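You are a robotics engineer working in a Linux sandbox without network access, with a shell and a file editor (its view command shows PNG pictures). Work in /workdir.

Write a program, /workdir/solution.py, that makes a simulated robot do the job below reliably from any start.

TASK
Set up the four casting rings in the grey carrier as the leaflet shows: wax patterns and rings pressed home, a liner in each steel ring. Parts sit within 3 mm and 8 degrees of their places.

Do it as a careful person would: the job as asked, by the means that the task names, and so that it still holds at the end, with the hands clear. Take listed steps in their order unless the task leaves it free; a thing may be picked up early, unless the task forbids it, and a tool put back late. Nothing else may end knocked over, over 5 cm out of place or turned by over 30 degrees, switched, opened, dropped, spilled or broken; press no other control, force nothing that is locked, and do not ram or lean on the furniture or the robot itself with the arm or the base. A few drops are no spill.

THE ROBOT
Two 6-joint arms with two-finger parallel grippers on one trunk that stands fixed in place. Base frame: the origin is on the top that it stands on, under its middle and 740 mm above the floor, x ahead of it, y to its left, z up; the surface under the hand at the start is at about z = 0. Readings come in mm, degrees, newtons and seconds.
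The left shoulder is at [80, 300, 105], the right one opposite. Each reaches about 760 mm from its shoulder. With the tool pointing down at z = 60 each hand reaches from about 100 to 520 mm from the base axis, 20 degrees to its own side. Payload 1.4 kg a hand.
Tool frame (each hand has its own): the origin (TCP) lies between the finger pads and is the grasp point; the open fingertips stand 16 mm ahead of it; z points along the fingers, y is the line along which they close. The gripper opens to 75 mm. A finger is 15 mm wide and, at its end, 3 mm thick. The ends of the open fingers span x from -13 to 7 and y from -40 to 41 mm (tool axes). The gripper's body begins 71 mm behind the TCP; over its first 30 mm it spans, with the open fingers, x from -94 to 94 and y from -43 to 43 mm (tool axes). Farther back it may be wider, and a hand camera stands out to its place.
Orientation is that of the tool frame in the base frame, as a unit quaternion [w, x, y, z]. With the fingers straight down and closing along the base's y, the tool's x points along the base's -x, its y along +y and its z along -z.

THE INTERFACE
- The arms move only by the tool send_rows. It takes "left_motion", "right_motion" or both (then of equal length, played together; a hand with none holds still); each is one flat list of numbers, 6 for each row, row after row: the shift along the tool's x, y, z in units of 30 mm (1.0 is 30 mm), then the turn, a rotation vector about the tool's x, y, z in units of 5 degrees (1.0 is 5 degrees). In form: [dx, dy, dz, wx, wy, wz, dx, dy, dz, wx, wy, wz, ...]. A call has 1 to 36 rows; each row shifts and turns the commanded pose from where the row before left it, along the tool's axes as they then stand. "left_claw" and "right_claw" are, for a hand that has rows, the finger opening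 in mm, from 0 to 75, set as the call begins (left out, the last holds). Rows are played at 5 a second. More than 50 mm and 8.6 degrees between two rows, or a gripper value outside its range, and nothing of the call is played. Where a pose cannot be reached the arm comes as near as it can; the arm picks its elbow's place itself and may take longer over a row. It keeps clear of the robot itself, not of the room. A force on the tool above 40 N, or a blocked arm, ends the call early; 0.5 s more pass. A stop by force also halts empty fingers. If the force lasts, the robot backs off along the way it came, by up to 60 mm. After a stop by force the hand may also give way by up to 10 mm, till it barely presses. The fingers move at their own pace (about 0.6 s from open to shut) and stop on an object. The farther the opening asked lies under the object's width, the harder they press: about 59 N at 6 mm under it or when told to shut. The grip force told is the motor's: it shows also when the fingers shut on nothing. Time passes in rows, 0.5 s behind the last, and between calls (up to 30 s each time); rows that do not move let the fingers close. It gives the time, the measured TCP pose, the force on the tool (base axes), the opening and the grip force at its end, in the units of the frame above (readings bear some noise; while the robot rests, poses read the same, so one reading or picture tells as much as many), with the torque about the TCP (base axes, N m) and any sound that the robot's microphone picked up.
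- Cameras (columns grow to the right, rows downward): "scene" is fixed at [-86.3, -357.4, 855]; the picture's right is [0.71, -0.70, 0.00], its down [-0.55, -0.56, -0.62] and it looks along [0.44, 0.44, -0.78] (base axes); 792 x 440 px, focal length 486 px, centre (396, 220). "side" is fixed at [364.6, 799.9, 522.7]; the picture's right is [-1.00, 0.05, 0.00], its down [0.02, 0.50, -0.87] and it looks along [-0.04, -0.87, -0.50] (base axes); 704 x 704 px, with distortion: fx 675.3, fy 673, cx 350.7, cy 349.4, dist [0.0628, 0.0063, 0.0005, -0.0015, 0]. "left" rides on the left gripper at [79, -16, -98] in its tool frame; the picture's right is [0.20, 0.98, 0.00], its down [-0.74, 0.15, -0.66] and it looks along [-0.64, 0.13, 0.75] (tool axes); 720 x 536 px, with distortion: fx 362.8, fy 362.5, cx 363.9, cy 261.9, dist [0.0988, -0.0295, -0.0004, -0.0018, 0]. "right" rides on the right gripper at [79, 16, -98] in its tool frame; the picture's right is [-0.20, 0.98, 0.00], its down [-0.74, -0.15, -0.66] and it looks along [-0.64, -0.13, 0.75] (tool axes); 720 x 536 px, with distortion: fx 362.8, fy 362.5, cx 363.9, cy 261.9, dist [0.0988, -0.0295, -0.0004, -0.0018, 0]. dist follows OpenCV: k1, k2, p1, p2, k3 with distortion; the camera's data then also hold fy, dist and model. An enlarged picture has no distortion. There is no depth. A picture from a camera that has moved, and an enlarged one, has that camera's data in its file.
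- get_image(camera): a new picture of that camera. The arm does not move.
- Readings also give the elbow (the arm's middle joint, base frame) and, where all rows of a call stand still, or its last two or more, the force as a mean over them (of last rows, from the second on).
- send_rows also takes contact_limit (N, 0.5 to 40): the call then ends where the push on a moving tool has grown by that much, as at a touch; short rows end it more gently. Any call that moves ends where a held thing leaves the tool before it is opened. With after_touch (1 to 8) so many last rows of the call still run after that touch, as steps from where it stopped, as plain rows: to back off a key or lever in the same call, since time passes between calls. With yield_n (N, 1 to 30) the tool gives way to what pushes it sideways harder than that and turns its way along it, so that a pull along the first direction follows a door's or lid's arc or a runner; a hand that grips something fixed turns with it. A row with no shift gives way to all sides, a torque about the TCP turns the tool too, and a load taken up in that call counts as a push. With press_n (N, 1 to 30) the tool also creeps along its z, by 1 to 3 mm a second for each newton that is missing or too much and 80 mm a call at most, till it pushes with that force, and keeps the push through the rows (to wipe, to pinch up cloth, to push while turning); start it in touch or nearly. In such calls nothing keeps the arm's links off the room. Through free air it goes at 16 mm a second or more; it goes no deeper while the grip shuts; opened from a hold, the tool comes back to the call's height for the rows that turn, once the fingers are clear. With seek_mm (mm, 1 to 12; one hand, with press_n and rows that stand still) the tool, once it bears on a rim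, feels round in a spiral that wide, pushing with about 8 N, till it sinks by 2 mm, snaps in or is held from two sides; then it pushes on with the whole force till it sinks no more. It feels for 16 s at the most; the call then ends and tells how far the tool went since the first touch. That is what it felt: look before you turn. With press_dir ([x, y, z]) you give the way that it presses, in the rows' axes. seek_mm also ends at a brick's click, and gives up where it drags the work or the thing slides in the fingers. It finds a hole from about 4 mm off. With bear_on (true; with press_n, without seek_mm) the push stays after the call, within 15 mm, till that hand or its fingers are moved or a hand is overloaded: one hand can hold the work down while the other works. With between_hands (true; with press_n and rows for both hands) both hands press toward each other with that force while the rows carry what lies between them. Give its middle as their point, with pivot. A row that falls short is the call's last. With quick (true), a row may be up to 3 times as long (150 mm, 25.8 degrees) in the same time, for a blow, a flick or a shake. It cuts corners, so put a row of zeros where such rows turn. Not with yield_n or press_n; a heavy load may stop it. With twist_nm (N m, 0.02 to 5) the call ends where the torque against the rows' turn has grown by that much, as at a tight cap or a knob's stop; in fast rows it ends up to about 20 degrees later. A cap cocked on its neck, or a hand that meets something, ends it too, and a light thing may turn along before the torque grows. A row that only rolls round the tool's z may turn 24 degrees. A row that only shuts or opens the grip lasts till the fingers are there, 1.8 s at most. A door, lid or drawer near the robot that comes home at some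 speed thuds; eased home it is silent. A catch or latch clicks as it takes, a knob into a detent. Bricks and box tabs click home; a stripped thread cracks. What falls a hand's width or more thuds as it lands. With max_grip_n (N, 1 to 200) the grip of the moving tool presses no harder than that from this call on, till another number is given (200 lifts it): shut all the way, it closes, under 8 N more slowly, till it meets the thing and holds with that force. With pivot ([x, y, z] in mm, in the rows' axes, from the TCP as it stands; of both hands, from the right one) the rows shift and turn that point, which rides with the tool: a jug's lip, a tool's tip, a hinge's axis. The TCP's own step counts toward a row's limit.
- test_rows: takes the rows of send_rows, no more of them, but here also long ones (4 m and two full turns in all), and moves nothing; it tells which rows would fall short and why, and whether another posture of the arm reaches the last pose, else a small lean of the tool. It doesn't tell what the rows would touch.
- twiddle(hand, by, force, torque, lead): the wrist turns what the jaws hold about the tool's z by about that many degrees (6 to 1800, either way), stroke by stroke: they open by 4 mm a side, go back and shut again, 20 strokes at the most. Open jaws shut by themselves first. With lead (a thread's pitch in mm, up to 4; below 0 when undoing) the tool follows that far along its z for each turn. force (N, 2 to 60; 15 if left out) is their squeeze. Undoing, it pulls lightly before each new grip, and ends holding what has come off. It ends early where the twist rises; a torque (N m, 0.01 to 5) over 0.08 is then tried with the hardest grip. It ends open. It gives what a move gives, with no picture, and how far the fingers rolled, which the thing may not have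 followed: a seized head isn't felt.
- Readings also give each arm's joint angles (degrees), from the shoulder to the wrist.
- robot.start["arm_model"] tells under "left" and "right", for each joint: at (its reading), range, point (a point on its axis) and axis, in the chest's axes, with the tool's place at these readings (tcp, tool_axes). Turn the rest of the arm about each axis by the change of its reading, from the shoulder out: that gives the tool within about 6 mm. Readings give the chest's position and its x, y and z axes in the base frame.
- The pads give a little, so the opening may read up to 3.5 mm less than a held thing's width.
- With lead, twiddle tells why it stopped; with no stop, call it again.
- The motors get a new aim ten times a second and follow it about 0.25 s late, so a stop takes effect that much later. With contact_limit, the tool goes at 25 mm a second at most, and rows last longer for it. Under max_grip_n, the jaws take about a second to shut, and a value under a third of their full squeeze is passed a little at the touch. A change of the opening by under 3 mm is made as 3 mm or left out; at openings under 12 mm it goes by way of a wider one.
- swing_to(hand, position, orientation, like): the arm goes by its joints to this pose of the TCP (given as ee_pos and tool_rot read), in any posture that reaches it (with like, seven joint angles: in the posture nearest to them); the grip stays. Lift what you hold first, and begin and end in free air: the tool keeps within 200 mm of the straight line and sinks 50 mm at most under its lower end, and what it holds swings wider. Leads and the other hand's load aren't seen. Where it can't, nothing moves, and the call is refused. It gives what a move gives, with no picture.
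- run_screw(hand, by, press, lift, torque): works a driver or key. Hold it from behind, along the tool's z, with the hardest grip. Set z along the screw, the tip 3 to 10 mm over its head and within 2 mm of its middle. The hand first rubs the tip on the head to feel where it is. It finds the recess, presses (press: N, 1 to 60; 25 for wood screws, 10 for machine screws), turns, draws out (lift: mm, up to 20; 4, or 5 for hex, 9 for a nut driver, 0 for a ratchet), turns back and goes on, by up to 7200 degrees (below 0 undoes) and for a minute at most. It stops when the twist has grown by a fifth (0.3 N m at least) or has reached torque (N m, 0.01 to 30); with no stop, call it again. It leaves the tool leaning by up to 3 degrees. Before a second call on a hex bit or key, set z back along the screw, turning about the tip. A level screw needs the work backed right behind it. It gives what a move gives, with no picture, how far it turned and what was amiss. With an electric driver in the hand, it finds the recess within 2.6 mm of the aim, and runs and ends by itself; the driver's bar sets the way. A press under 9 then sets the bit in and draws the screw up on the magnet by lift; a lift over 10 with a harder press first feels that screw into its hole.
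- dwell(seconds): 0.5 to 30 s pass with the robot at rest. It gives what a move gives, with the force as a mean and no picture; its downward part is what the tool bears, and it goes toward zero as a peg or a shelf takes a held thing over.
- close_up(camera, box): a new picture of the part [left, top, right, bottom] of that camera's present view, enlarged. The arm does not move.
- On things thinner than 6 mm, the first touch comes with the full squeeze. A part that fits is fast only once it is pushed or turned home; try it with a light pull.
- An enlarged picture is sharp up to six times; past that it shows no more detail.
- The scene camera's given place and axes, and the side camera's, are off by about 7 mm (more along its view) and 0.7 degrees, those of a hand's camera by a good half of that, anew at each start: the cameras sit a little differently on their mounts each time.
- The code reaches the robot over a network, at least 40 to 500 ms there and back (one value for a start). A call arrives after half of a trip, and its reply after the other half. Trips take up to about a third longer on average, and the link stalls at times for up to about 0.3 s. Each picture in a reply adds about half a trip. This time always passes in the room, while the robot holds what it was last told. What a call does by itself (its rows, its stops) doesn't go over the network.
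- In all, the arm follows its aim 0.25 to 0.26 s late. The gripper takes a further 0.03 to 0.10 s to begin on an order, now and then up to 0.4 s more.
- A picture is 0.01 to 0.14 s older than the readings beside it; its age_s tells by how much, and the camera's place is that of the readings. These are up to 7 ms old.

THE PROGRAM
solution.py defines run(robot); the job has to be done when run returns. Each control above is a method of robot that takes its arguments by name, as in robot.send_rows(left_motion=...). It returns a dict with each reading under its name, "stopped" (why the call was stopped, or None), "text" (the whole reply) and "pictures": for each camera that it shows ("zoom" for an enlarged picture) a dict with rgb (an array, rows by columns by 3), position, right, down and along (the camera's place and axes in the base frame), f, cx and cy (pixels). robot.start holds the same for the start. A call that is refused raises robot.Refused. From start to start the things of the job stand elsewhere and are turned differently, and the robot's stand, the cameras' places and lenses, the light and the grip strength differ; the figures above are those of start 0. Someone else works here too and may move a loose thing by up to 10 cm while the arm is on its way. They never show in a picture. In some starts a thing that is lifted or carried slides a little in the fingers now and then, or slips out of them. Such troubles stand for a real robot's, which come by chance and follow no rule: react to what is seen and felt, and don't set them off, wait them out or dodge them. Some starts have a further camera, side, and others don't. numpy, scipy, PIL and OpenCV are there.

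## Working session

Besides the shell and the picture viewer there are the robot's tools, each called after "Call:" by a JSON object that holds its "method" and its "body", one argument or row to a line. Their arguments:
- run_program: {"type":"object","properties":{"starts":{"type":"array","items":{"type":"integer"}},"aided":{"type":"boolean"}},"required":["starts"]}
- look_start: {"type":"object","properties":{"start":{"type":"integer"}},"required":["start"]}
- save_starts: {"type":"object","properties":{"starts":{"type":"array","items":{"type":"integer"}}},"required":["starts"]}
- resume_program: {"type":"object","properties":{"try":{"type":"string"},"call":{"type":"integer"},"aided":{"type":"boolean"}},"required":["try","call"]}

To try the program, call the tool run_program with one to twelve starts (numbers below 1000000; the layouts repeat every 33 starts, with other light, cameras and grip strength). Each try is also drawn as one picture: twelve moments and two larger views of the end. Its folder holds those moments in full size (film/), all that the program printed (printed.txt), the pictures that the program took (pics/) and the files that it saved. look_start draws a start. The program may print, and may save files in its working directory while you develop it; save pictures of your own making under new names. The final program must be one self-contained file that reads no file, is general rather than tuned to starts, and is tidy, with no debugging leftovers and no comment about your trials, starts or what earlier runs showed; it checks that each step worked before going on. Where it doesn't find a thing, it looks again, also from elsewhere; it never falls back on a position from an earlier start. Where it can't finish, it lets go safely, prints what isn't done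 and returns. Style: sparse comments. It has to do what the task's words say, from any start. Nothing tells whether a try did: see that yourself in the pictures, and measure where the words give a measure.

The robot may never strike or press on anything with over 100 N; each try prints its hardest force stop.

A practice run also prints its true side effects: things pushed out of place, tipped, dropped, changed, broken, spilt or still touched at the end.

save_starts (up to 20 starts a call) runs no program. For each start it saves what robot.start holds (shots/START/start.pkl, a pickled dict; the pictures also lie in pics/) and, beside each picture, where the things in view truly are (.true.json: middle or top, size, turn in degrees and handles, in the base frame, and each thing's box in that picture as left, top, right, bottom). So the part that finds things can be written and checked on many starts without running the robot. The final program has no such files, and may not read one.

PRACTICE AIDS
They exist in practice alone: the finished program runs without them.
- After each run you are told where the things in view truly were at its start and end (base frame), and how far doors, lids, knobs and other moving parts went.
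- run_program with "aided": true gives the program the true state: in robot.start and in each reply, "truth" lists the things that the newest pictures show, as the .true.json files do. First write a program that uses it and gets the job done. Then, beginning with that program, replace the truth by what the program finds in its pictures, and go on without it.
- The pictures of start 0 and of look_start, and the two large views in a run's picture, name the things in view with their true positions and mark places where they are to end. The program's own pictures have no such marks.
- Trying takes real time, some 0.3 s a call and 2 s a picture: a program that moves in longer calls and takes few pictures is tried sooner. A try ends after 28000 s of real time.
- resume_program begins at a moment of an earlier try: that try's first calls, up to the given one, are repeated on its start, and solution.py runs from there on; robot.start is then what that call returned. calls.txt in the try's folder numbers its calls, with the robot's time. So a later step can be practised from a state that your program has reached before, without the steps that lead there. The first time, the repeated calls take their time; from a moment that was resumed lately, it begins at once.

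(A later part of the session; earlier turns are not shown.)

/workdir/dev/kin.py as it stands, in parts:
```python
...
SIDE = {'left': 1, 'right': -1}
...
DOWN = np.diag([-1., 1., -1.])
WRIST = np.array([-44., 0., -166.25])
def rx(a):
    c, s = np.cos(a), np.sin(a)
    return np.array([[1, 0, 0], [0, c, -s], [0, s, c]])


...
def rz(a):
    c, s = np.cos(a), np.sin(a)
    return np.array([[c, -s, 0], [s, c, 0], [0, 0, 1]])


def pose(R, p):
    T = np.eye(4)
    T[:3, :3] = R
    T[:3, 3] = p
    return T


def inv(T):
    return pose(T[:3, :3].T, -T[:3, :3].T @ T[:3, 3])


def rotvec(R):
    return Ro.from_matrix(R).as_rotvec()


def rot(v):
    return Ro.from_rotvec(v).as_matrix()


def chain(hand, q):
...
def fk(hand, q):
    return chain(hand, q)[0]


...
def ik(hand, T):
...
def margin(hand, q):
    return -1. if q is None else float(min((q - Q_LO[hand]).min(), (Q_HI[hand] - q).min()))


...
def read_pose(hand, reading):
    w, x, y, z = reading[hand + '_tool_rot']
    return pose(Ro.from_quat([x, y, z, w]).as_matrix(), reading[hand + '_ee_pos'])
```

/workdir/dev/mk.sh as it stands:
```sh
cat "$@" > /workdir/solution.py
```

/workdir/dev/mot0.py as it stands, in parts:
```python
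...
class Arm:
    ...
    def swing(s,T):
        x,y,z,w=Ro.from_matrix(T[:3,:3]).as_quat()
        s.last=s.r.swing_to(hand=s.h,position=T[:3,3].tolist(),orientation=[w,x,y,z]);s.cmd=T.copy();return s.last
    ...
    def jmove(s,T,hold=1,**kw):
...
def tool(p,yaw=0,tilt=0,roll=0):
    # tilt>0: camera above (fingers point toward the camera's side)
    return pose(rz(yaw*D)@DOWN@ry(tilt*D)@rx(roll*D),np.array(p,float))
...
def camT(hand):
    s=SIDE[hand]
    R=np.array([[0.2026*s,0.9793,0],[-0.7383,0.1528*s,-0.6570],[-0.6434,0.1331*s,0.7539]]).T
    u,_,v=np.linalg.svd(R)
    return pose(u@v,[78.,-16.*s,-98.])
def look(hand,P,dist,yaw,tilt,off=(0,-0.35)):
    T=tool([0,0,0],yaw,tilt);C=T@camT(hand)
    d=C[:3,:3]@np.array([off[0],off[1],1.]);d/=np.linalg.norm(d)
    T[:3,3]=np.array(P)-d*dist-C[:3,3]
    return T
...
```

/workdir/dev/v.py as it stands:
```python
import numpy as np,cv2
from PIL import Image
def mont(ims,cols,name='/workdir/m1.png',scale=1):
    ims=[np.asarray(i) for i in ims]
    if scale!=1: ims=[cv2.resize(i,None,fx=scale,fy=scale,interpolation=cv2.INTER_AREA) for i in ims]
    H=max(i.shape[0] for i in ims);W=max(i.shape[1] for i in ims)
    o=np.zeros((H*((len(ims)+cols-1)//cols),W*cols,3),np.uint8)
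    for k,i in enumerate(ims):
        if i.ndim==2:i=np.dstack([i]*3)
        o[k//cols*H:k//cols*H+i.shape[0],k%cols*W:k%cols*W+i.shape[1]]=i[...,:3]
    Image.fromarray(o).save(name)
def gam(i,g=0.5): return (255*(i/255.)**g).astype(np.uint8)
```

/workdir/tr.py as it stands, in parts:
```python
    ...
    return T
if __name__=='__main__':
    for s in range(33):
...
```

View /workdir/m1.png

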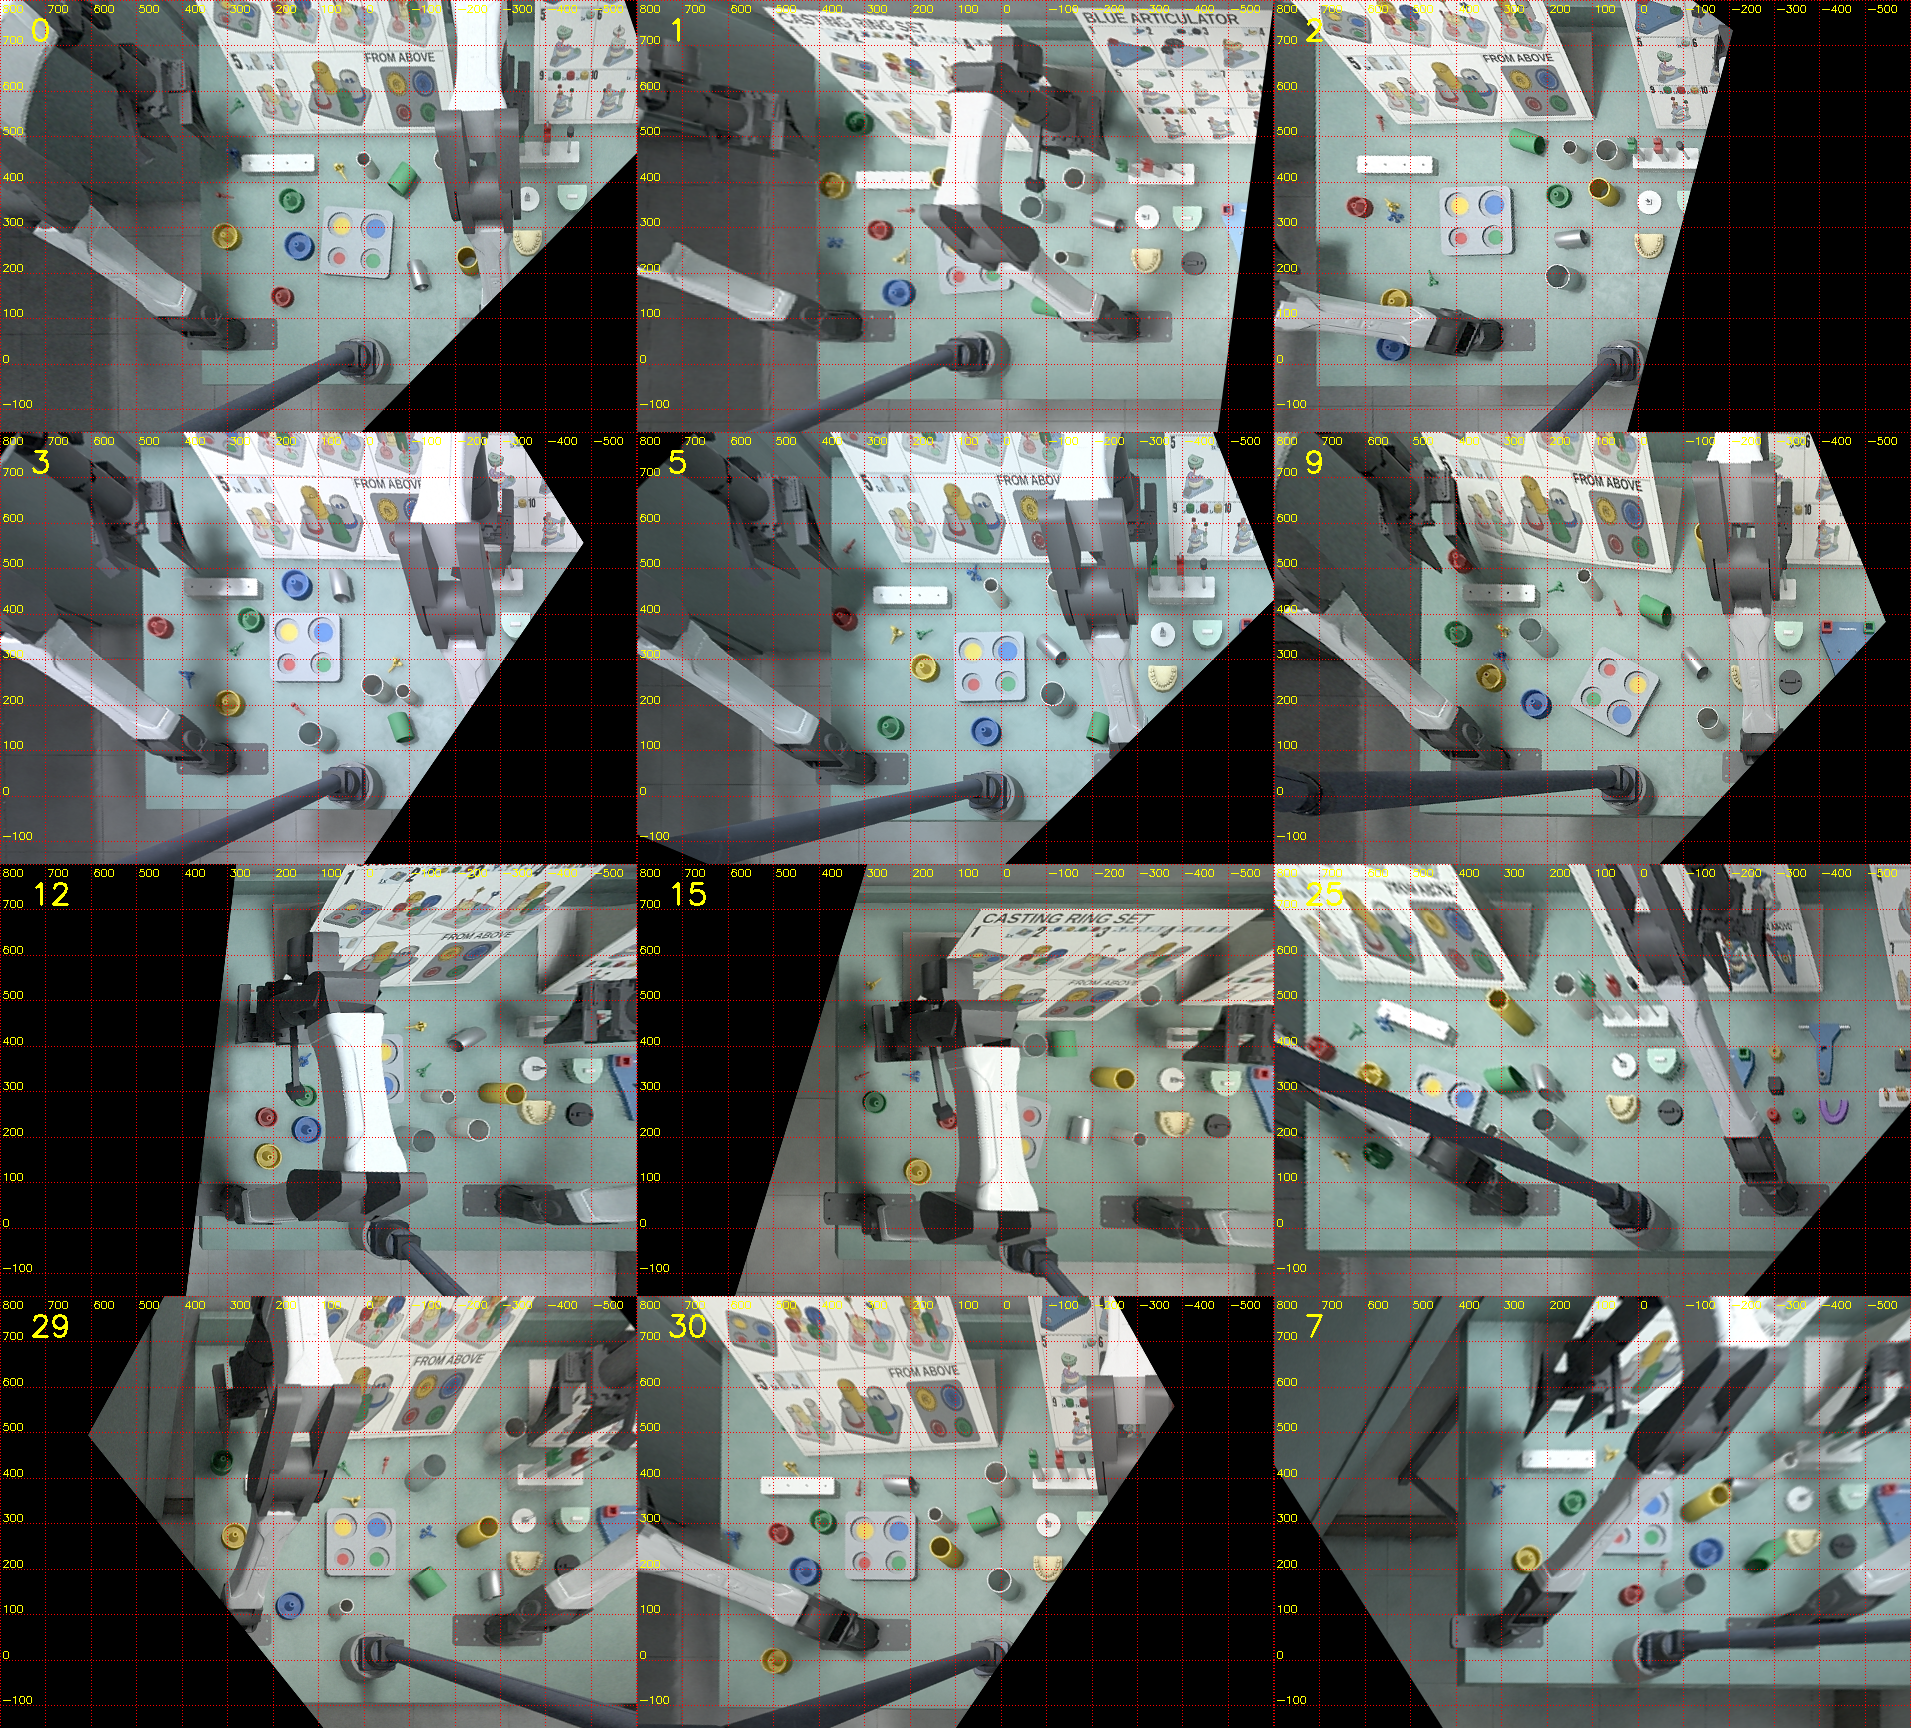

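```bash
cd /workdir/dev; cat > body.py <<'E'


def tool_balls(hand, width):
    balls = []
    for s in (-1, 1):
        for x, z, r in ((5, 14, 2), (1, 14, 2), (-3, 14, 2), (4, 7, 3), (-2, 7, 3), (-8, 7, 3), (3, -1, 4), (-6, -1, 4), (-14, -1, 4),
                        (2, -11, 5), (-10, -11, 5), (-21, -11, 5), (0, -23, 7), (-15, -23, 7), (-29, -23, 7),
                        (-2, -37, 9), (-21, -37, 9), (-40, -38, 9), (-3, -54, 11), (-28, -54, 11), (-52, -50, 11), (-68, -57, 11),
                        (-85, -62, 11), (-3, -68, 11), (-28, -68, 11), (-55, -68, 11)):
            balls.append((x, s * (width / 2 + r * 0.8), z, r))
    balls += [(x, y, -76, 16) for x in (-82, -57, -32, -7) for y in (-27, 0, 27)]
    balls += [(-44, 0, z, 32) for z in (-100, -125, -150, -175)] + [(-80, 0, -98, 18)]
    balls += [(x, -SIDE[hand] * (x + 44) * 0.14, -121 + x * 0.14, 8) for x in (-5, 10, 25, 40, 55, 70)]
    return np.array(balls + [(86, -18 * SIDE[hand], -107, 18)], float)


def arm_balls(hand, q, width):
    T, p, ax = chain(hand, q)
    B = tool_balls(hand, width)
    B[:, :3] = B[:, :3] @ T[:3, :3].T + T[:3, 3]
    up = (p[3] - p[4]) / 74
    links = [(*(p[4] + ax[4] * a + up * b), r) for a, b, r in ((50, 0, 38), (72, 0, 36), (35, 45, 34), (0, 74, 42))]
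    links += [(*(p[2] + (p[3] - p[2]) * t), 46) for t in (0, .2, .4, .6, .8)]
    links += [(*(p[1] + (p[2] - p[1]) * t), 40) for t in (.4, .6, .8)]
    return np.vstack([B, links])
E
cat > e.py <<'E'
def safe(h,q):
    B=arm_balls(h,q,75)
    return min(((455+.5*B[:,2]-B[:,0])*.89-B[:,3]).min()-15,(B[:,2]-B[:,3]).min()-75,(np.hypot(B[:,0]+.28*B[:,2],B[:,1])-B[:,3]).min()-70)>0
def run(robot):
    A={h:Arm(robot,h) for h in SIDE}
    T={t['name']:np.array(t['centre']) for t in robot.start['truth']}
    P=T['ring carrier'];rng=np.random.default_rng(1)
    out=[]
    park={h:tool([180,SIDE[h]*560,170],SIDE[h]*65,-25) for h in SIDE}
    for h in SIDE:
        A[h].swing(tool([350,SIDE[h]*300,170],0,-25));A[h].jmove(park[h])
    for h in SIDE:
        if h=='right' and P[1]>150:continue
        qp=ik(h,park[h]);n=0
        while n<(30 if h=='left' else 14):
            G=look(h,P,rng.uniform(215,300),rng.uniform(-180,180),rng.uniform(-35,40),off=(0,-.4))
            G=G@pose(rx(rng.uniform(-10,10)*D),[0,0,0])
            q=ik(h,G)
            if margin(h,q)<3*D or not all(safe(h,qp+(q-qp)*t) for t in np.linspace(1,0.1,10)):continue
            A[h].jmove(G,hold=4);qp=q;n+=1
            c=robot.close_up(camera=h,box=[130,0,600,300])['pictures']['zoom']
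            out.append((h,G,A[h].last,c))
        A[h].jmove(park[h])
    pickle.dump((robot.start['truth'],out),open('out.pkl','wb'))
E
sh mk.sh kin.py body.py mot0.py e.py
```

```text
(no output)
```

Call:
{"method": "run_program", "body": {
  "starts": [0,4,2],
  "aided": true
}}

```text
start 0: the program ran to its end; ended at 204 s after 95 calls; force stops 0; side effects: none; picture: runs/008_start0/film.png
truly, at the start (base frame, mm): ring carrier middle [255.0, 19.0, 7.0], turned -95.0 degrees; red sprue base middle [139.0, 183.0, 11.0], turned 15.0 degrees; small ring liner middle [411.0, -13.0, 25.0], turned -34.0 degrees; green sprue base middle [348.0, 161.0, 11.0], turned -32.0 degrees; yellow sprue base middle [270.0, 302.0, 11.0], turned 79.0 degrees; blue sprue base middle [249.0, 145.0, 11.0], turned -90.0 degrees; large ring liner middle [410.0, -181.0, 25.0], turned -113.0 degrees; red wax pattern middle [361.0, 310.0, 4.0], turned -158.0 degrees; small steel ring middle [183.0, -115.0, 17.0], turned -75.0 degrees; green wax pattern middle [554.0, 286.0, 4.0], turned 41.0 degrees; green silicone ring middle [385.0, -84.0, 20.0], turned 52.0 degrees; yellow wax pattern middle [409.0, 51.0, 6.0], turned -55.0 degrees; yellow silicone ring middle [207.0, -226.0, 27.0], turned -127.0 degrees; blue wax pattern middle [440.0, 285.0, 7.0], turned 82.0 degrees; large steel ring middle [403.0, -268.0, 27.0], turned -160.0 degrees; green post middle [442.0, -338.0, 53.0], turned -90.0 degrees
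truly, at the end (base frame, mm): ring carrier middle [255.0, 19.0, 7.0], turned -95.0 degrees; red sprue base middle [139.0, 183.0, 11.0], turned 15.0 degrees; small ring liner middle [411.0, -13.0, 25.0], turned -34.0 degrees; green sprue base middle [348.0, 161.0, 11.0], turned -32.0 degrees; yellow sprue base middle [270.0, 302.0, 11.0], turned 79.0 degrees; blue sprue base middle [249.0, 145.0, 11.0], turned -90.0 degrees; large ring liner middle [410.0, -181.0, 25.0], turned -113.0 degrees; red wax pattern middle [361.0, 310.0, 4.0], turned -158.0 degrees; small steel ring middle [183.0, -115.0, 17.0], turned -75.0 degrees; green wax pattern middle [554.0, 286.0, 4.0], turned 41.0 degrees; green silicone ring middle [385.0, -84.0, 20.0], turned 52.0 degrees; yellow wax pattern middle [409.0, 51.0, 6.0], turned -55.0 degrees; yellow silicone ring middle [207.0, -226.0, 27.0], turned -127.0 degrees; blue wax pattern middle [440.0, 285.0, 7.0], turned 82.0 degrees; large steel ring middle [323.0, -229.0, 27.0], turned -161.0 degrees; black mounting plate middle [249.0, -450.0, 6.0], turned -90.0 degrees

start 4: the program ran to its end; ended at 218 s after 94 calls; force stops 0; side effects: none; picture: runs/008_start4/film.png
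truly, at the start (base frame, mm): ring carrier middle [289.0, 123.0, 7.0], turned 14.0 degrees; red sprue base middle [499.0, 412.0, 11.0], turned -146.0 degrees; small ring liner middle [148.0, 1.0, 25.0], turned 90.0 degrees; green sprue base middle [355.0, 366.0, 11.0], turned -59.0 degrees; yellow sprue base middle [138.0, 202.0, 11.0], turned -110.0 degrees; blue sprue base middle [258.0, 319.0, 11.0], turned 85.0 degrees; large ring liner middle [327.0, -59.0, 25.0], turned -101.0 degrees; red wax pattern middle [174.0, 372.0, 4.0], turned 163.0 degrees; small steel ring middle [254.0, -87.0, 17.0], turned -166.0 degrees; green wax pattern middle [416.0, 399.0, 4.0], turned 98.0 degrees; green silicone ring middle [117.0, -117.0, 20.0], turned -106.0 degrees; yellow wax pattern middle [189.0, 271.0, 6.0], turned -4.0 degrees; yellow silicone ring middle [250.0, -169.0, 27.0], turned -15.0 degrees; blue wax pattern middle [344.0, 255.0, 7.0], turned 152.0 degrees; large steel ring middle [332.0, -162.0, 27.0], turned 134.0 degrees; incisal pin middle [439.0, -337.0, 49.0], turned -90.0 degrees
truly, at the end (base frame, mm): ring carrier middle [289.0, 123.0, 7.0], turned 14.0 degrees; red sprue base middle [499.0, 412.0, 11.0], turned -146.0 degrees; small ring liner middle [148.0, 1.0, 25.0], turned 90.0 degrees; green sprue base middle [355.0, 366.0, 11.0], turned -59.0 degrees; yellow sprue base middle [138.0, 202.0, 11.0], turned -110.0 degrees; blue sprue base middle [258.0, 319.0, 11.0], turned 85.0 degrees; large ring liner middle [327.0, -59.0, 25.0], turned -101.0 degrees; red wax pattern middle [174.0, 372.0, 4.0], turned 163.0 degrees; small steel ring middle [254.0, -87.0, 17.0], turned -166.0 degrees; green wax pattern middle [416.0, 399.0, 4.0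], turned 98.0 degrees; green silicone ring middle [117.0, -117.0, 20.0], turned -106.0 degrees; yellow wax pattern middle [189.0, 271.0, 6.0], turned -4.0 degrees; yellow silicone ring middle [250.0, -169.0, 27.0], turned -15.0 degrees; blue wax pattern middle [344.0, 255.0, 7.0], turned 152.0 degrees; large steel ring middle [332.0, -162.0, 27.0], turned 134.0 degrees; purple bite record middle [250.0, -710.0, 4.0], turned -90.0 degrees

start 2: the program ran to its end; ended at 140 s after 65 calls; force stops 0; side effects: none; picture: runs/008_start2/film.png
truly, at the start (base frame, mm): ring carrier middle [306.0, 318.0, 7.0], turned -88.0 degrees; red sprue base middle [335.0, 567.0, 11.0], turned 34.0 degrees; small ring liner middle [449.0, 101.0, 25.0], turned 119.0 degrees; green sprue base middle [362.0, 145.0, 11.0], turned -135.0 degrees; yellow sprue base middle [133.0, 489.0, 11.0], turned -138.0 degrees; blue sprue base middle [34.0, 498.0, 11.0], turned 20.0 degrees; large ring liner middle [444.0, 25.0, 25.0], turned -19.0 degrees; red wax pattern middle [517.0, 526.0, 4.0], turned -94.0 degrees; small steel ring middle [267.0, 115.0, 17.0], turned -171.0 degrees; green wax pattern middle [185.0, 420.0, 4.0], turned -71.0 degrees; green silicone ring middle [474.0, 205.0, 20.0], turned -21.0 degrees; yellow wax pattern middle [344.0, 507.0, 6.0], turned 148.0 degrees; yellow silicone ring middle [363.0, 39.0, 27.0], turned -5.0 degrees; blue wax pattern middle [321.0, 500.0, 7.0], turned -54.0 degrees; large steel ring middle [181.0, 124.0, 27.0], turned 170.0 degrees; articulator frame middle [307.0, -275.0, 11.0], turned -90.0 degrees
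truly, at the end (base frame, mm): ring carrier middle [306.0, 318.0, 7.0], turned -88.0 degrees; red sprue base middle [335.0, 567.0, 11.0], turned 34.0 degrees; small ring liner middle [449.0, 101.0, 25.0], turned 119.0 degrees; green sprue base middle [362.0, 145.0, 11.0], turned -135.0 degrees; yellow sprue base middle [133.0, 489.0, 11.0], turned -138.0 degrees; blue sprue base middle [34.0, 498.0, 11.0], turned 20.0 degrees; large ring liner middle [444.0, 25.0, 25.0], turned -19.0 degrees; red wax pattern middle [517.0, 526.0, 4.0], turned -94.0 degrees; small steel ring middle [267.0, 115.0, 17.0], turned -171.0 degrees; green wax pattern middle [185.0, 420.0, 4.0], turned -71.0 degrees; green silicone ring middle [474.0, 205.0, 20.0], turned -21.0 degrees; yellow wax pattern middle [344.0, 507.0, 6.0], turned 148.0 degrees; yellow silicone ring middle [363.0, 39.0, 27.0], turned -5.0 degrees; blue wax pattern middle [321.0, 500.0, 7.0], turned -54.0 degrees; large steel ring middle [181.0, 124.0, 27.0], turned 170.0 degrees; purple bite record middle [250.0, -510.0, 4.0], turned -90.0 degrees
STOP None ["left hand out of reach, approached as far as the arm can: row 12 (row 12: the arm would meet the robot's body; short by 3.0 mm and 7.0 degrees)"]
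STOP None ['left hand out of reach, approached as far as the arm can: row 13 (row 13: joint 4 at its end (1 is at the shoulder); short by 4.0 mm and 4.0 degrees)']
```

```bash
cd /workdir/dev; ls -ld --time-style=full-iso ../runs/*/out.pkl ../runs/*/solution.py | tail -12 | cut -c30-; python3 -c "
from v import *
import pickle,glob
t,o=pickle.load(open(sorted(glob.glob('../runs/*start0/out.pkl'))[-1],'rb'))
mont([x[3]['rgb'] for x in o[:12]],4,scale=.6)
"
```

```text
1264 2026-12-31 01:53:00.263379080 +0000 ../runs/004_start0/solution.py
4832 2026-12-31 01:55:28.214338495 +0000 ../runs/005_start0/out.pkl
5843 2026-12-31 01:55:09.552624955 +0000 ../runs/005_start0/solution.py
4438 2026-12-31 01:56:31.130341149 +0000 ../runs/006_start0/out.pkl
5664 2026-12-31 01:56:22.101914836 +0000 ../runs/006_start0/solution.py
6517 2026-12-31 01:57:49.936707141 +0000 ../runs/007_start0/solution.py
8865 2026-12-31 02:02:48.914357083 +0000 ../runs/008_start0/out.pkl
8254 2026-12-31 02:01:05.361120519 +0000 ../runs/008_start0/solution.py
0845 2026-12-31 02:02:19.594355846 +0000 ../runs/008_start2/out.pkl
8254 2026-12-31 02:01:06.268508928 +0000 ../runs/008_start2/solution.py
8705 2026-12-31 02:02:56.422357400 +0000 ../runs/008_start4/out.pkl
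8254 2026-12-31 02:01:06.045333978 +0000 ../runs/008_start4/solution.py
```

View /workdir/m1.png

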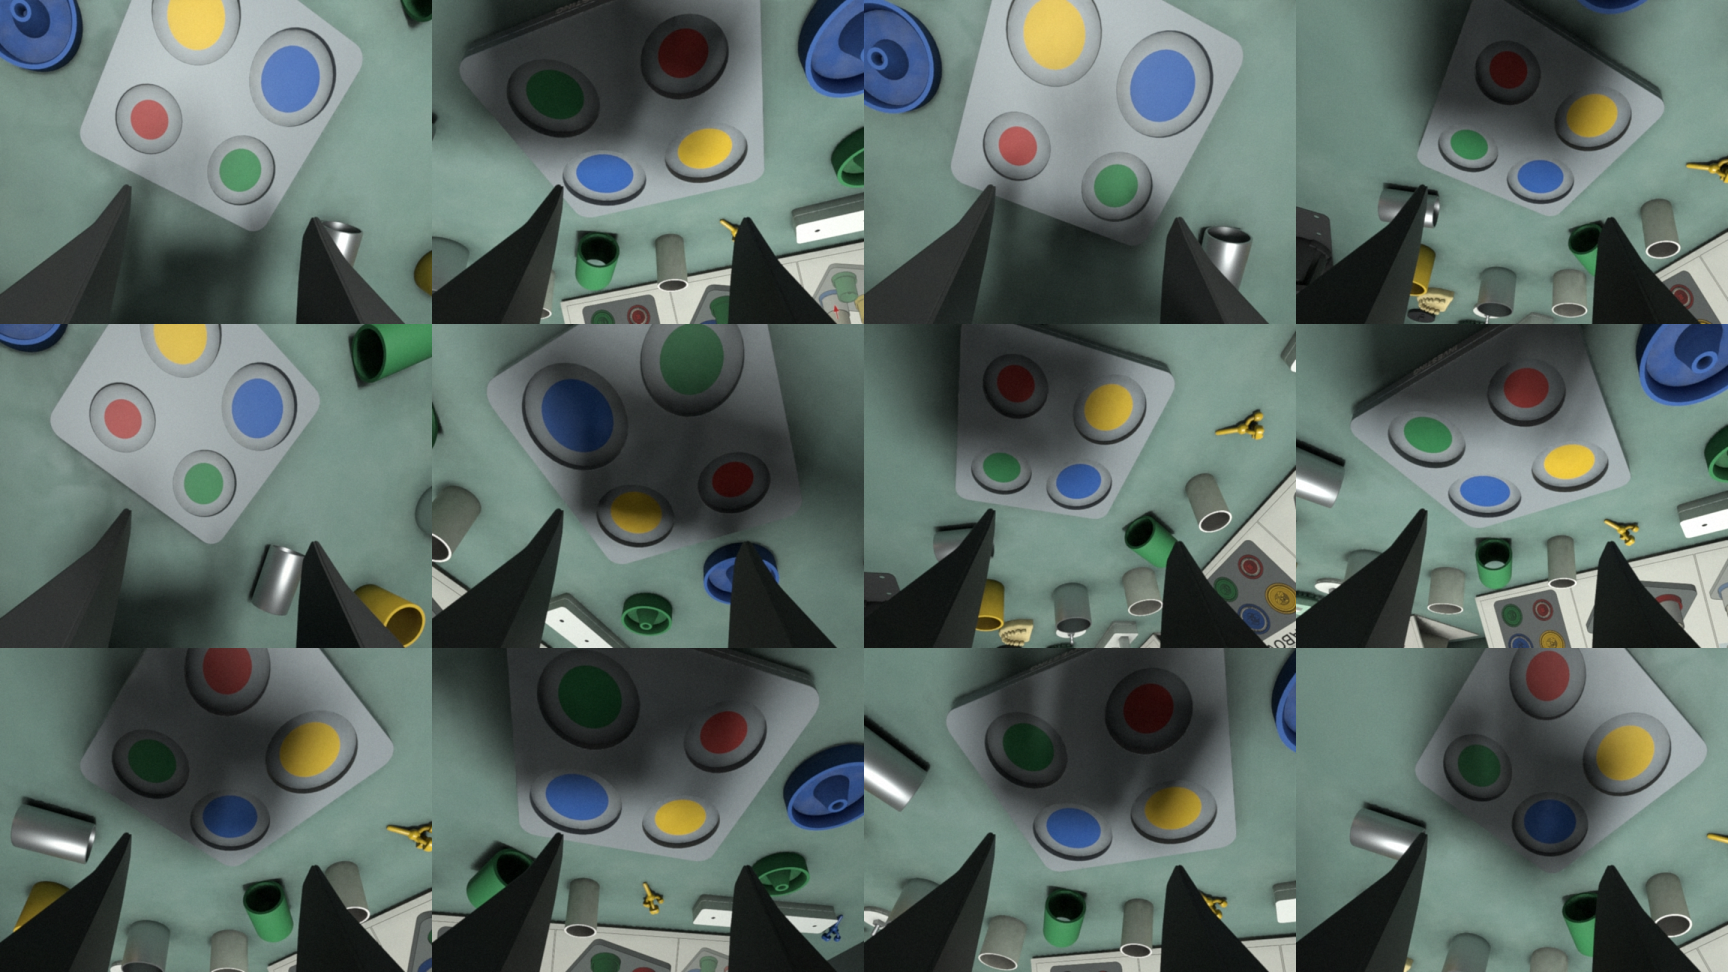

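```bash
cd /workdir/dev; cat > c1.py <<'E'
from v import *
exec(open('kin.py').read());exec(open('mot0.py').read())
import glob
from scipy.optimize import least_squares
from scipy.ndimage import map_coordinates,gaussian_filter
def masks(rgb):
    f=cv2.GaussianBlur(rgb.astype('f4'),(0,0),1.0)+2
    r,g,b=f[...,0],f[...,1],f[...,2]
    return dict(red=(r>1.5*g)&(r>1.5*b),green=(g>1.35*r)&(g>1.2*b),yellow=(r>1.6*b)&(g>1.4*b)&(r<1.6*g)&(r>g),blue=(b>1.5*r)&(b>1.2*g))
def camM(c): return pose(np.c_[c['right'],c['down'],c['along']],c['position'])
def P2(c,C,P):
    v=(P-C[:3,3])@C[:3,:3];return np.c_[c['f']*v[:,0]/v[:,2]+c['cx'],c['f']*v[:,1]/v[:,2]+c['cy']]
def edges(img,u,n,k,sig=1.0):
    t=np.arange(-k-2,k+2.01,.5)
    X=u[:,None,:]+t[None,:,None]*n[:,None,:]
    pr=cv2.remap(img,X[...,0].astype('f4'),X[...,1].astype('f4'),1)
    g=np.linalg.norm(gaussian_filter(pr,(0,sig*2,0),order=(0,1,0)),axis=2)
    g[:,:4]=0;g[:,-4:]=0
    i=g.argmax(1).clip(1,len(t)-2);j=np.arange(len(u))
    a,b,c=g[j,i-1],g[j,i],g[j,i+1]
    d=t[i]+.25*(a-c)/(a-2*b+c-1e-9)
    ok=(X[...,0].min(1)>0)&(X[...,0].max(1)<img.shape[1]-1)&(X[...,1].min(1)>0)&(X[...,1].max(1)<img.shape[0]-1)&(a>0)&(c>0)
    return u+d[:,None]*n,ok,b
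cols=['red','green','yellow','blue']
G0=np.array([[-36,-34,14],[36,-34,17],[-36,34,19.5],[36,34,22.]])
th=np.linspace(0,2*np.pi,48,endpoint=False)
def circ(x,y,r,z): return np.c_[x+r*np.cos(th),y+r*np.sin(th),z+0*th]
def normals(u):
    t=np.roll(u,-1,0)-np.roll(u,1,0);t/=np.linalg.norm(t,axis=1)[:,None];return np.c_[t[:,1],-t[:,0]]
def upd(C,x): return pose(C[:3,:3]@rot(x[3:]),C[:3,3]+x[:3])
if __name__=='__main__':
  V=[]
  for s in (0,2,4):
    t,o=pickle.load(open(f'../runs/008_start{s}/out.pkl','rb'))
    car=[a for a in t if a['name']=='ring carrier'][0]
    W=pose(rz(car['yaw']*D),[*car['centre'][:2],0])
    for h,G,r,c in o:
        C=inv(W)@camM(c);M=masks(c['rgb']);cen=[]
        for k,col in enumerate(cols):
            n,l,st,ce=cv2.connectedComponentsWithStats(M[col].astype('u1'))
            u=P2(c,C,circ(*G0[k],8));ar=cv2.contourArea(u.astype('f4'))
            cost=np.linalg.norm(ce-u.mean(0),axis=1)+150*abs(np.log(st[:,4]/ar));cen.append(ce[cost[1:].argmin()+1] if n>1 else [0,0])
        f=least_squares(lambda x:(P2(c,upd(C,x),np.c_[G0[:,:2],[8]*4])-cen).ravel(),np.zeros(6),x_scale=[1,1,1,.01,.01,.01])
        V.append(dict(s=s,h=h,G=G,r=r,c=c,W=W,C=upd(C,f.x),C0=C))
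  Gm=G0.copy()
  for k in (14,8,4,3):
    A=[];B=[];
    for v in V:
        c=v['c'];img=np.log(c['rgb'].astype('f4')+5);img=img-img.mean(2,keepdims=True) if k>4 else c['rgb'].astype('f4')
        U=[P2(c,v['C'],circ(*g,8)) for g in Gm];N=np.vstack([normals(u) for u in U]);U=np.vstack(U)
        e,ok,_=edges(img,U,N,k)
        def res(x): 
            g=Gm+x[6:].reshape(4,3);return (((P2(c,upd(v['C'],x[:6]),np.vstack([circ(*a,8) for a in g]))-e)*N).sum(1))[ok]
        f=least_squares(lambda x:res(np.r_[x,np.zeros(12)]),np.zeros(6),loss='cauchy',f_scale=k/6,x_scale=[1,1,1,.01,.01,.01])
        v['C']=upd(v['C'],f.x);r0=res(np.zeros(18));v['rms']=np.median(abs(r0));v['n']=ok.mean()
        J=np.array([(res(np.eye(18)[i]*1e-5)-r0)/1e-5 for i in range(18)]).T;w=1/np.sqrt(1+(r0/(k/6))**2);J*=w[:,None];r0=r0*w
        Q=np.linalg.qr(J[:,:6])[0]
        if v['rms']<k/4:A.append(J[:,6:]-Q@(Q.T@J[:,6:]));B.append(r0-Q@(Q.T@r0))
    A=np.vstack(A);B=np.concatenate(B)
    Gm=Gm-np.linalg.solve(A.T@A+np.eye(12)*10,A.T@B).reshape(4,3)
    print(k,Gm.ravel(),np.percentile([v['rms'] for v in V],[10,50,90]))
  pickle.dump((Gm,V),open('cal.pkl','wb'))
  ims=[]
  for v in [V[0],V[2],V[4],V[50]]:
    ys=90-np.arange(0,180,.25);Y,X=np.meshgrid(-ys,ys,indexing='ij');X=-X;Y=-Y
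    u=P2(v['c'],v['C'],np.c_[X.ravel(),Y.ravel(),0*X.ravel()+14]).reshape(*X.shape,2).astype('f4')
    im=cv2.remap(v['c']['rgb'],u[...,0],u[...,1],1);im[::40,::4]=255;im[::4,::40]=255;ims.append(im)
  mont(ims[:2],2)
E
python3 c1.py
```

```text
14 [-36.3  -34.45  12.66  36.4  -34.39  15.52 -36.41  34.38  17.98  36.32  34.46  20.42] [2.4  2.89 3.4 ]
8 [-36.31 -34.46  12.6   36.44 -34.35  15.5  -36.44  34.35  17.97  36.31  34.46  20.43] [0.09 0.15 0.24]
4 [-36.29 -34.45  12.68  36.41 -34.32  15.63 -36.41  34.32  18.1   36.29  34.44  20.52] [0.14 0.24 0.37]
3 [-36.29 -34.45  12.69  36.41 -34.31  15.64 -36.41  34.32  18.11  36.29  34.44  20.53] [0.06 0.08 0.1 ]
```

View /workdir/m1.png

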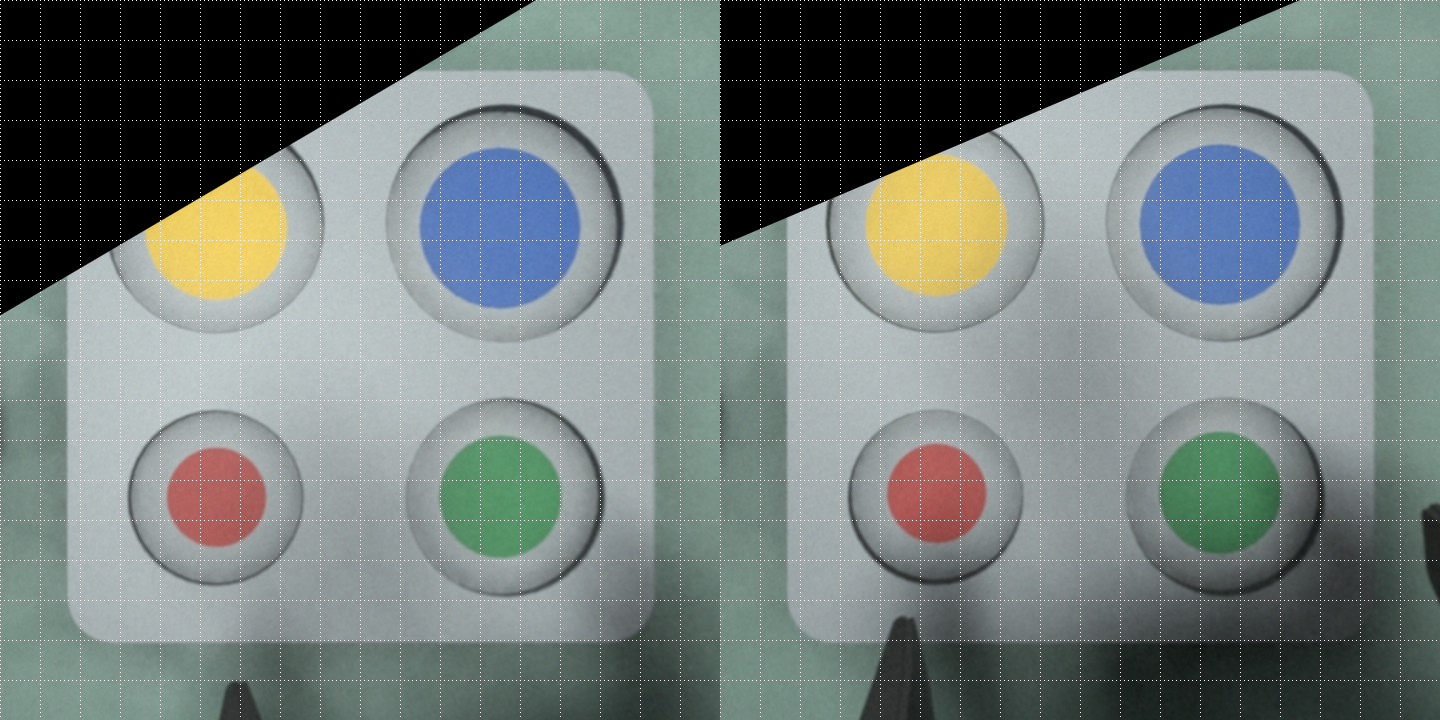

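```bash
cd /workdir/dev; cat > c2.py <<'E'
exec(open('c1.py').read().split("if __name__")[0])
Gm,V=pickle.load(open('cal.pkl','rb'))
Gm=np.array([[-37,-35,12.92],[37,-35,15.92],[-37,35,18.43],[37,35,20.9]])
ZF=7.
for v in V:
    v['C'][:3,3]=(v['C'][:3,3]-[0,0,8])*1.018+[0,0,ZF]
    c=v['c'];img=c['rgb'].astype('f4')
    U=[P2(c,v['C'],circ(*g,ZF)) for g in Gm];N=np.vstack([normals(u) for u in U]);U=np.vstack(U)
    e,ok,_=edges(img,U,N,2.5);P=np.vstack([circ(*a,ZF) for a in Gm])
    f=least_squares(lambda x:(((P2(c,upd(v['C'],x),P)-e)*N).sum(1))[ok],np.zeros(6),loss='cauchy',f_scale=.3,x_scale=[1,1,1,.01,.01,.01])
    v['C']=upd(v['C'],f.x);v['rms']=np.median(abs(f.fun));v['n']=ok.mean()
V=[v for v in V if v['rms']<.2 and v['n']>.7];print(len(V))
pickle.dump(V,open('cal2.pkl','wb'))
# pocket rim radius / height by a sweep
for k,g in enumerate(Gm):
    best=[]
    for z in np.arange(11,17,.25):
      for r in np.arange(g[2]+8,g[2]+11,.1):
        s=0
        for v in V[::4]:
            if 'g' not in v:
                im=np.log(v['c']['rgb'].astype('f4').mean(2)+5);v['g']=np.hypot(cv2.Sobel(im,-1,1,0),cv2.Sobel(im,-1,0,1))
            u=P2(v['c'],v['C'],circ(g[0],g[1],r,z)).astype('f4');s+=np.sqrt(cv2.remap(v['g'],u[:,:1],u[:,1:],1)).mean()
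        best.append((s,z,r))
    print(np.array(sorted(best)[-2:]).ravel())
E
python3 c2.py
cat > c3.py <<'E'
exec(open('c1.py').read().split("if __name__")[0])
V=pickle.load(open('cal2.pkl','rb'))
def grav(h,q):
    T,p,ax=chain(h,q)
    ms=[(1,(p[1]+p[2])/2,1.2),(2,(p[2]+p[3])/2,1.0),(3,p[3]+ax[4]*30+(p[4]-p[3])*.6,.5),(4,p[4],.4),(5,T[:3,3]+T[:3,:3]@[-40,0,-95],.7)]
    return np.array([sum(np.cross((c-p[j])/1000,[0,0,-9.81*m])@ax[j] for k,c,m in ms if k>=j) for j in range(6)])
import matplotlib
E
cat > c3.py <<'E'
exec(open('c1.py').read().split("if __name__")[0])
V=pickle.load(open('cal2.pkl','rb'))
def grav(h,q):
    T,p,ax=chain(h,q)
    ms=[(1,(p[1]+p[2])/2,1.2),(2,(p[2]+p[3])/2,1.0),(3,p[3]+ax[4]*30+(p[4]-p[3])*.6,.5),(4,p[4],.4),(5,T[:3,3]+T[:3,:3]@[-40,0,-95],.7)]
    return np.array([sum(np.cross((c-p[j])/1000,[0,0,-9.81*m])@ax[j] for k,c,m in ms if k>=j) for j in range(6)])
if __name__=='__main__':
 for s,h in ((0,'left'),(0,'right'),(2,'left'),(4,'left'),(4,'right')):
    S=[v for v in V if v['s']==s and v['h']==h]
    q=np.array([ik(h,read_pose(h,v['r'])) for v in S]);tau=np.array([grav(h,a) for a in q]);qc=np.array([ik(h,v['G']) for v in S])
    X0=[inv(read_pose(h,v['r']))@camM(v['c']) for v in S];print(s,h,len(S),'readcam',np.mean([x[:3,3] for x in X0],0),np.std([x[:3,3] for x in X0],0))
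    for mode in (0,1,2):
        def res(x):
            W=upd(S[0]['W'],np.r_[x[0:3],0,0,0]);X=upd(camT(h),x[3:9]);o=[]
            for v,a,t,b in zip(S,q,tau,qc):
                dq=x[9:15]+(x[15:21]*t if mode>0 else 0)+(x[21:27]*np.sign(t) if mode>1 else 0)
                E=inv(fk(h,a+dq*D)@X)@W@v['C'];o+=[*E[:3,3],*rotvec(E[:3,:3])*200]
            return np.r_[o,x[:3]/.5,x[3:6]/5,x[6:9]/.01,x[9:]/5]
        f=least_squares(res,np.zeros(27));r=f.fun[:len(S)*6].reshape(-1,6)
        print('  ',r.std(0),'W',f.x[:3],'X',f.x[3:6],f.x[6:9]/D,'off',f.x[9:15],*([ 'k',f.x[15:21]] if mode else []),*(['b',f.x[21:]] if mode>1 else []))
E
python3 c3.py
```

```text
116
[35.84 12.5  22.32 36.11 12.5  22.22]
[37.53 12.5  25.22 37.58 12.5  25.32]
[34.47 12.5  27.83 34.64 12.5  27.73]
[35.96 12.5  30.2  36.11 12.5  30.3 ]
0 left 30 readcam [ 78.88 -15.89 -97.49] [0.56 0.66 0.22]
   [0.5  0.7  0.83 0.51 0.69 1.09] W [1.48 0.04 0.27] X [ 1.59 -4.07 -8.02] [0.12 0.13 0.23] off [-0.53 -0.69  1.56 -1.95  0.01  1.59]
   [0.47 0.56 0.52 0.53 0.57 0.95] W [1.33 0.28 0.18] X [ 1.68 -4.06 -7.3 ] [0.09 0.06 0.17] off [-0.57 -0.53  5.82 -2.32  0.15  1.63] k [-0.   -0.04 -0.78  1.31  1.31  0.21]
   [0.49 0.56 0.52 0.51 0.57 0.94] W [1.31 0.3  0.17] X [ 1.66 -4.06 -7.26] [0.07 0.06 0.16] off [-0.58 -0.26  3.04 -1.17  0.15  1.63] k [ 0.   -0.04 -0.82  1.37  0.69 -0.33] b [-0.   -0.26  3.04 -1.17  0.09  0.02]
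0 right 14 readcam [ 78.52  16.02 -98.27] [0.78 0.64 0.28]
   [2.01 1.6  2.2  1.07 2.42 1.51] W [ 3.48 -1.16 -0.3 ] X [ 0.26  0.43 -2.66] [0.36 0.33 0.31] off [ 1.7  -0.82  2.41 -4.5  -1.54 -2.14]
   [2.12 1.28 1.68 0.85 1.98 1.42] W [ 2.6  -1.17 -0.15] X [-0.17  0.23 -3.06] [0.23 0.3  0.29] off [ 1.86 -3.88 -4.63 -4.63 -1.61 -2.36] k [-0.    0.4   1.32  0.43 -0.14 -0.71]
   [2.14 1.29 1.66 0.89 1.92 1.45] W [ 2.57 -1.16 -0.15] X [-0.26  0.24 -2.97] [0.18 0.32 0.31] off [ 1.87 -2.   -2.48 -2.33 -1.63 -2.35] k [ 0.    0.41  1.39  0.51 -0.97 -0.41] b [ 0.   -2.   -2.48 -2.33  0.17 -0.05]
2 left 28 readcam [ 78.45 -16.41 -97.57] [0.34 0.53 0.22]
   [0.96 1.58 1.44 0.87 0.56 0.66] W [ 4.37 -0.23 -0.03] X [-1.61  0.23 -7.01] [ 0.08 -0.08 -0.07] off [ 0.89 -2.08  3.92 -5.68 -1.9   0.07]
   [1.15 1.23 1.11 0.63 0.57 0.79] W [ 3.36 -0.24  0.  ] X [-1.65  0.18 -8.62] [ 0.04 -0.11 -0.1 ] off [ 0.9  -2.32 10.98 -6.18 -1.83  0.06] k [ 0.    0.01 -1.22  1.05 -1.99  0.03]
   [1.09 1.2  1.1  0.57 0.67 0.78] W [ 3.23 -0.24  0.01] X [-1.68  0.12 -8.78] [ 0.01 -0.12 -0.1 ] off [ 0.91 -2.43  5.85 -6.23 -1.84  0.06] k [-0.   -0.02 -1.35  0.92 -2.97  0.36] b [-0.    0.24  5.85  0.1   0.15 -0.02]
4 left 30 readcam [ 78.99 -16.28 -97.57] [0.7  0.65 0.25]
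   [1.85 1.85 1.86 1.11 1.   0.84] W [-6.53 -0.25 -0.41] X [ 5.65 -5.41  3.53] [0.24 0.01 0.22] off [ 1.62  1.69 -1.12  3.98 -0.82 -2.43]
   [1.92 1.67 1.75 1.23 0.88 0.85] W [-5.75 -0.9  -0.48] X [ 5.59 -5.48  4.89] [0.21 0.01 0.23] off [ 1.62  2.13 -8.39  4.42 -0.82 -2.43] k [ 0.   -0.04  1.23 -0.49  0.32  0.05]
   [1.91 1.67 1.76 1.22 0.92 0.85] W [-5.71 -0.95 -0.48] X [ 5.59 -5.44  5.04] [0.21 0.02 0.23] off [ 1.62  1.06 -4.38  4.52 -0.82 -2.42] k [-0.   -0.03  1.29 -0.46  0.48 -0.45] b [ 0.    1.06 -4.38 -0.08 -0.02  0.02]
4 right 14 readcam [ 78.28  16.05 -97.93] [0.67 0.71 0.17]
   [0.94 0.84 1.29 0.52 1.05 1.33] W [ 1.31 -0.43 -0.03] X [ 6.23  3.54 -2.64] [0.04 0.19 0.05] off [ 0.72 -0.38  1.25 -1.93  0.14  0.53]
   [0.9  0.61 0.82 0.81 0.65 1.09] W [ 0.9  -0.58 -0.04] X [ 6.26  3.4  -1.92] [0.09 0.18 0.05] off [ 0.77 -2.79  0.95 -1.76  0.1   0.45] k [-0.    0.23  0.07 -0.24  1.31  0.36]
   [0.92 0.61 0.82 0.81 0.65 1.06] W [ 0.9  -0.59 -0.05] X [ 6.27  3.41 -1.92] [0.09 0.18 0.05] off [ 0.77 -1.4   0.5  -0.89  0.1   0.45] k [-0.    0.23  0.06 -0.21  1.21  0.02] b [-0.   -1.4   0.5  -0.89  0.02  0.02]
```

```bash
cd /workdir/dev; cat > c4.py <<'E'
exec(open('c3.py').read().split("if __name__")[0])
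def fk2(h,q,g):
    # g: per-joint 6-dof geometric perturbation, shape (6,6)
    T=pose(np.eye(3),[60.,300*SIDE[h],105])
    offs=[[0,0,0],[20,0,0],[0,0,264],[245,0,60],[0,0,-74],[0,0,0]]
    for j,f in enumerate((rz,ry,ry,ry,rx,rz)):
        T=T@pose(rot(g[j,3:]*D),offs[j]+g[j,:3])@pose(f(q[j]),[0,0,0])
    return T@pose(DOWN,-DOWN@WRIST)
sets=dict(none=[],base=['base'],basexyz=['bxyz'],gain=['gain'],sin=['sin'],geo=['geo'],len=['len'],grav=['grav'],back=['back'],basegrav=['base','grav'],basegravback=['base','grav','back'],basegain=['base','gain'],geograv=['geo','grav'],all=['geo','grav','back','gain'])
for s,h in ((0,'left'),(0,'right'),(2,'left'),(4,'left'),(4,'right')):
    S=[v for v in V if v['s']==s and v['h']==h]
    for v in S:v['W'][2,3]=1.4
    q=np.array([ik(h,read_pose(h,v['r'])) for v in S]);tau=np.array([grav(h,a) for a in q]);qc=np.array([ik(h,v['G']) for v in S])
    print(s,h,len(S))
    def res(x):
        X=upd(camT(h),x[0:6]*[1,1,1,D,D,D]);o=[]
        W=upd(S[0]['W'],x[72:78]*[1,1,1,D,D,D])
        for v,a,t,b in zip(S,q,tau,qc):
            dq=x[6:12]+x[12:18]*(t-tau.mean(0))+x[18:24]*np.tanh((b-a)/D*4)+x[24:30]*(a-q.mean(0))+x[30:36]*np.sin(2*a)
            E=inv(fk2(h,a+dq*D,x[36:72].reshape(6,6))@X)@W@v['C'];o+=[*E[:3,3],*rotvec(E[:3,:3])*200]
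        return np.array(o)
    x0=np.zeros(78)
    for it in range(2):
        r0=res(x0);J=np.array([(res(x0+np.eye(78)[i]*1e-3)-r0)/1e-3 for i in range(78)]).T
        if it==0:x0[:12]=-np.linalg.lstsq(np.vstack([J[:,:12],np.diag([.2]*3+[2]*3+[.3]*6)]),np.r_[r0,np.zeros(12)])[0]
    r0=r0-J@x0
    for nm,a in sets.items():
        sg=np.zeros(78)+1e-4;sg[:3]=4;sg[3:6]=.4;sg[6:12]=3;sg[[72,73,77]]=.3;G=sg[36:72].reshape(6,6)
        if 'base' in a:G[0]=[4,4,4,1,1,1]
        if 'bxyz' in a:G[0,:3]=4
        if 'geo' in a:G[:]=[2,2,2,.7,.7,.7]
        if 'len' in a:G[:,:3]=2
        if 'gain' in a:sg[24:30]=1
        if 'sin' in a:sg[24:36]=1
        if 'grav' in a:sg[12:18]=[0.1,.3,.3,1,1,1]
        if 'back' in a:sg[18:24]=.4
        A=J*sg;n=.5;H=A.T@A/n**2+np.eye(78);x=-np.linalg.solve(H,A.T@r0/n**2);r=r0+A@x
        Hat=A@np.linalg.solve(H,A.T)/n**2
        loo=np.array([np.linalg.solve(np.eye(6)-Hat[i:i+6,i:i+6],r[i:i+6]) for i in range(0,len(r),6)])
        x*=sg
        print('  ',nm.ljust(12),'loo %.2f %.2f'%(np.sqrt((loo[:,:3]**2).mean()),np.sqrt((loo[:,3:]**2).mean())),*(['X',x[:6],'base',x[36:42],'k',x[12:18],'b',x[18:24]] if nm in('basegravback',) else []),*(['gain',x[24:30]] if nm=='basegain' else []))
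E
python3 c4.py
```

```text
Traceback (most recent call last):
  File "/workdir/dev/c4.py", line 1, in <module>
    exec(open('c3.py').read().split("if __name__")[0])
    ~~~~^^^^^^^^^^^^^^^^^^^^^^^^^^^^^^^^^^^^^^^^^^^^^^
  File "<string>", line 1
    exec(open('c1.py').read().split("
                                    ^
SyntaxError: unterminated string literal (detected at line 1)
```

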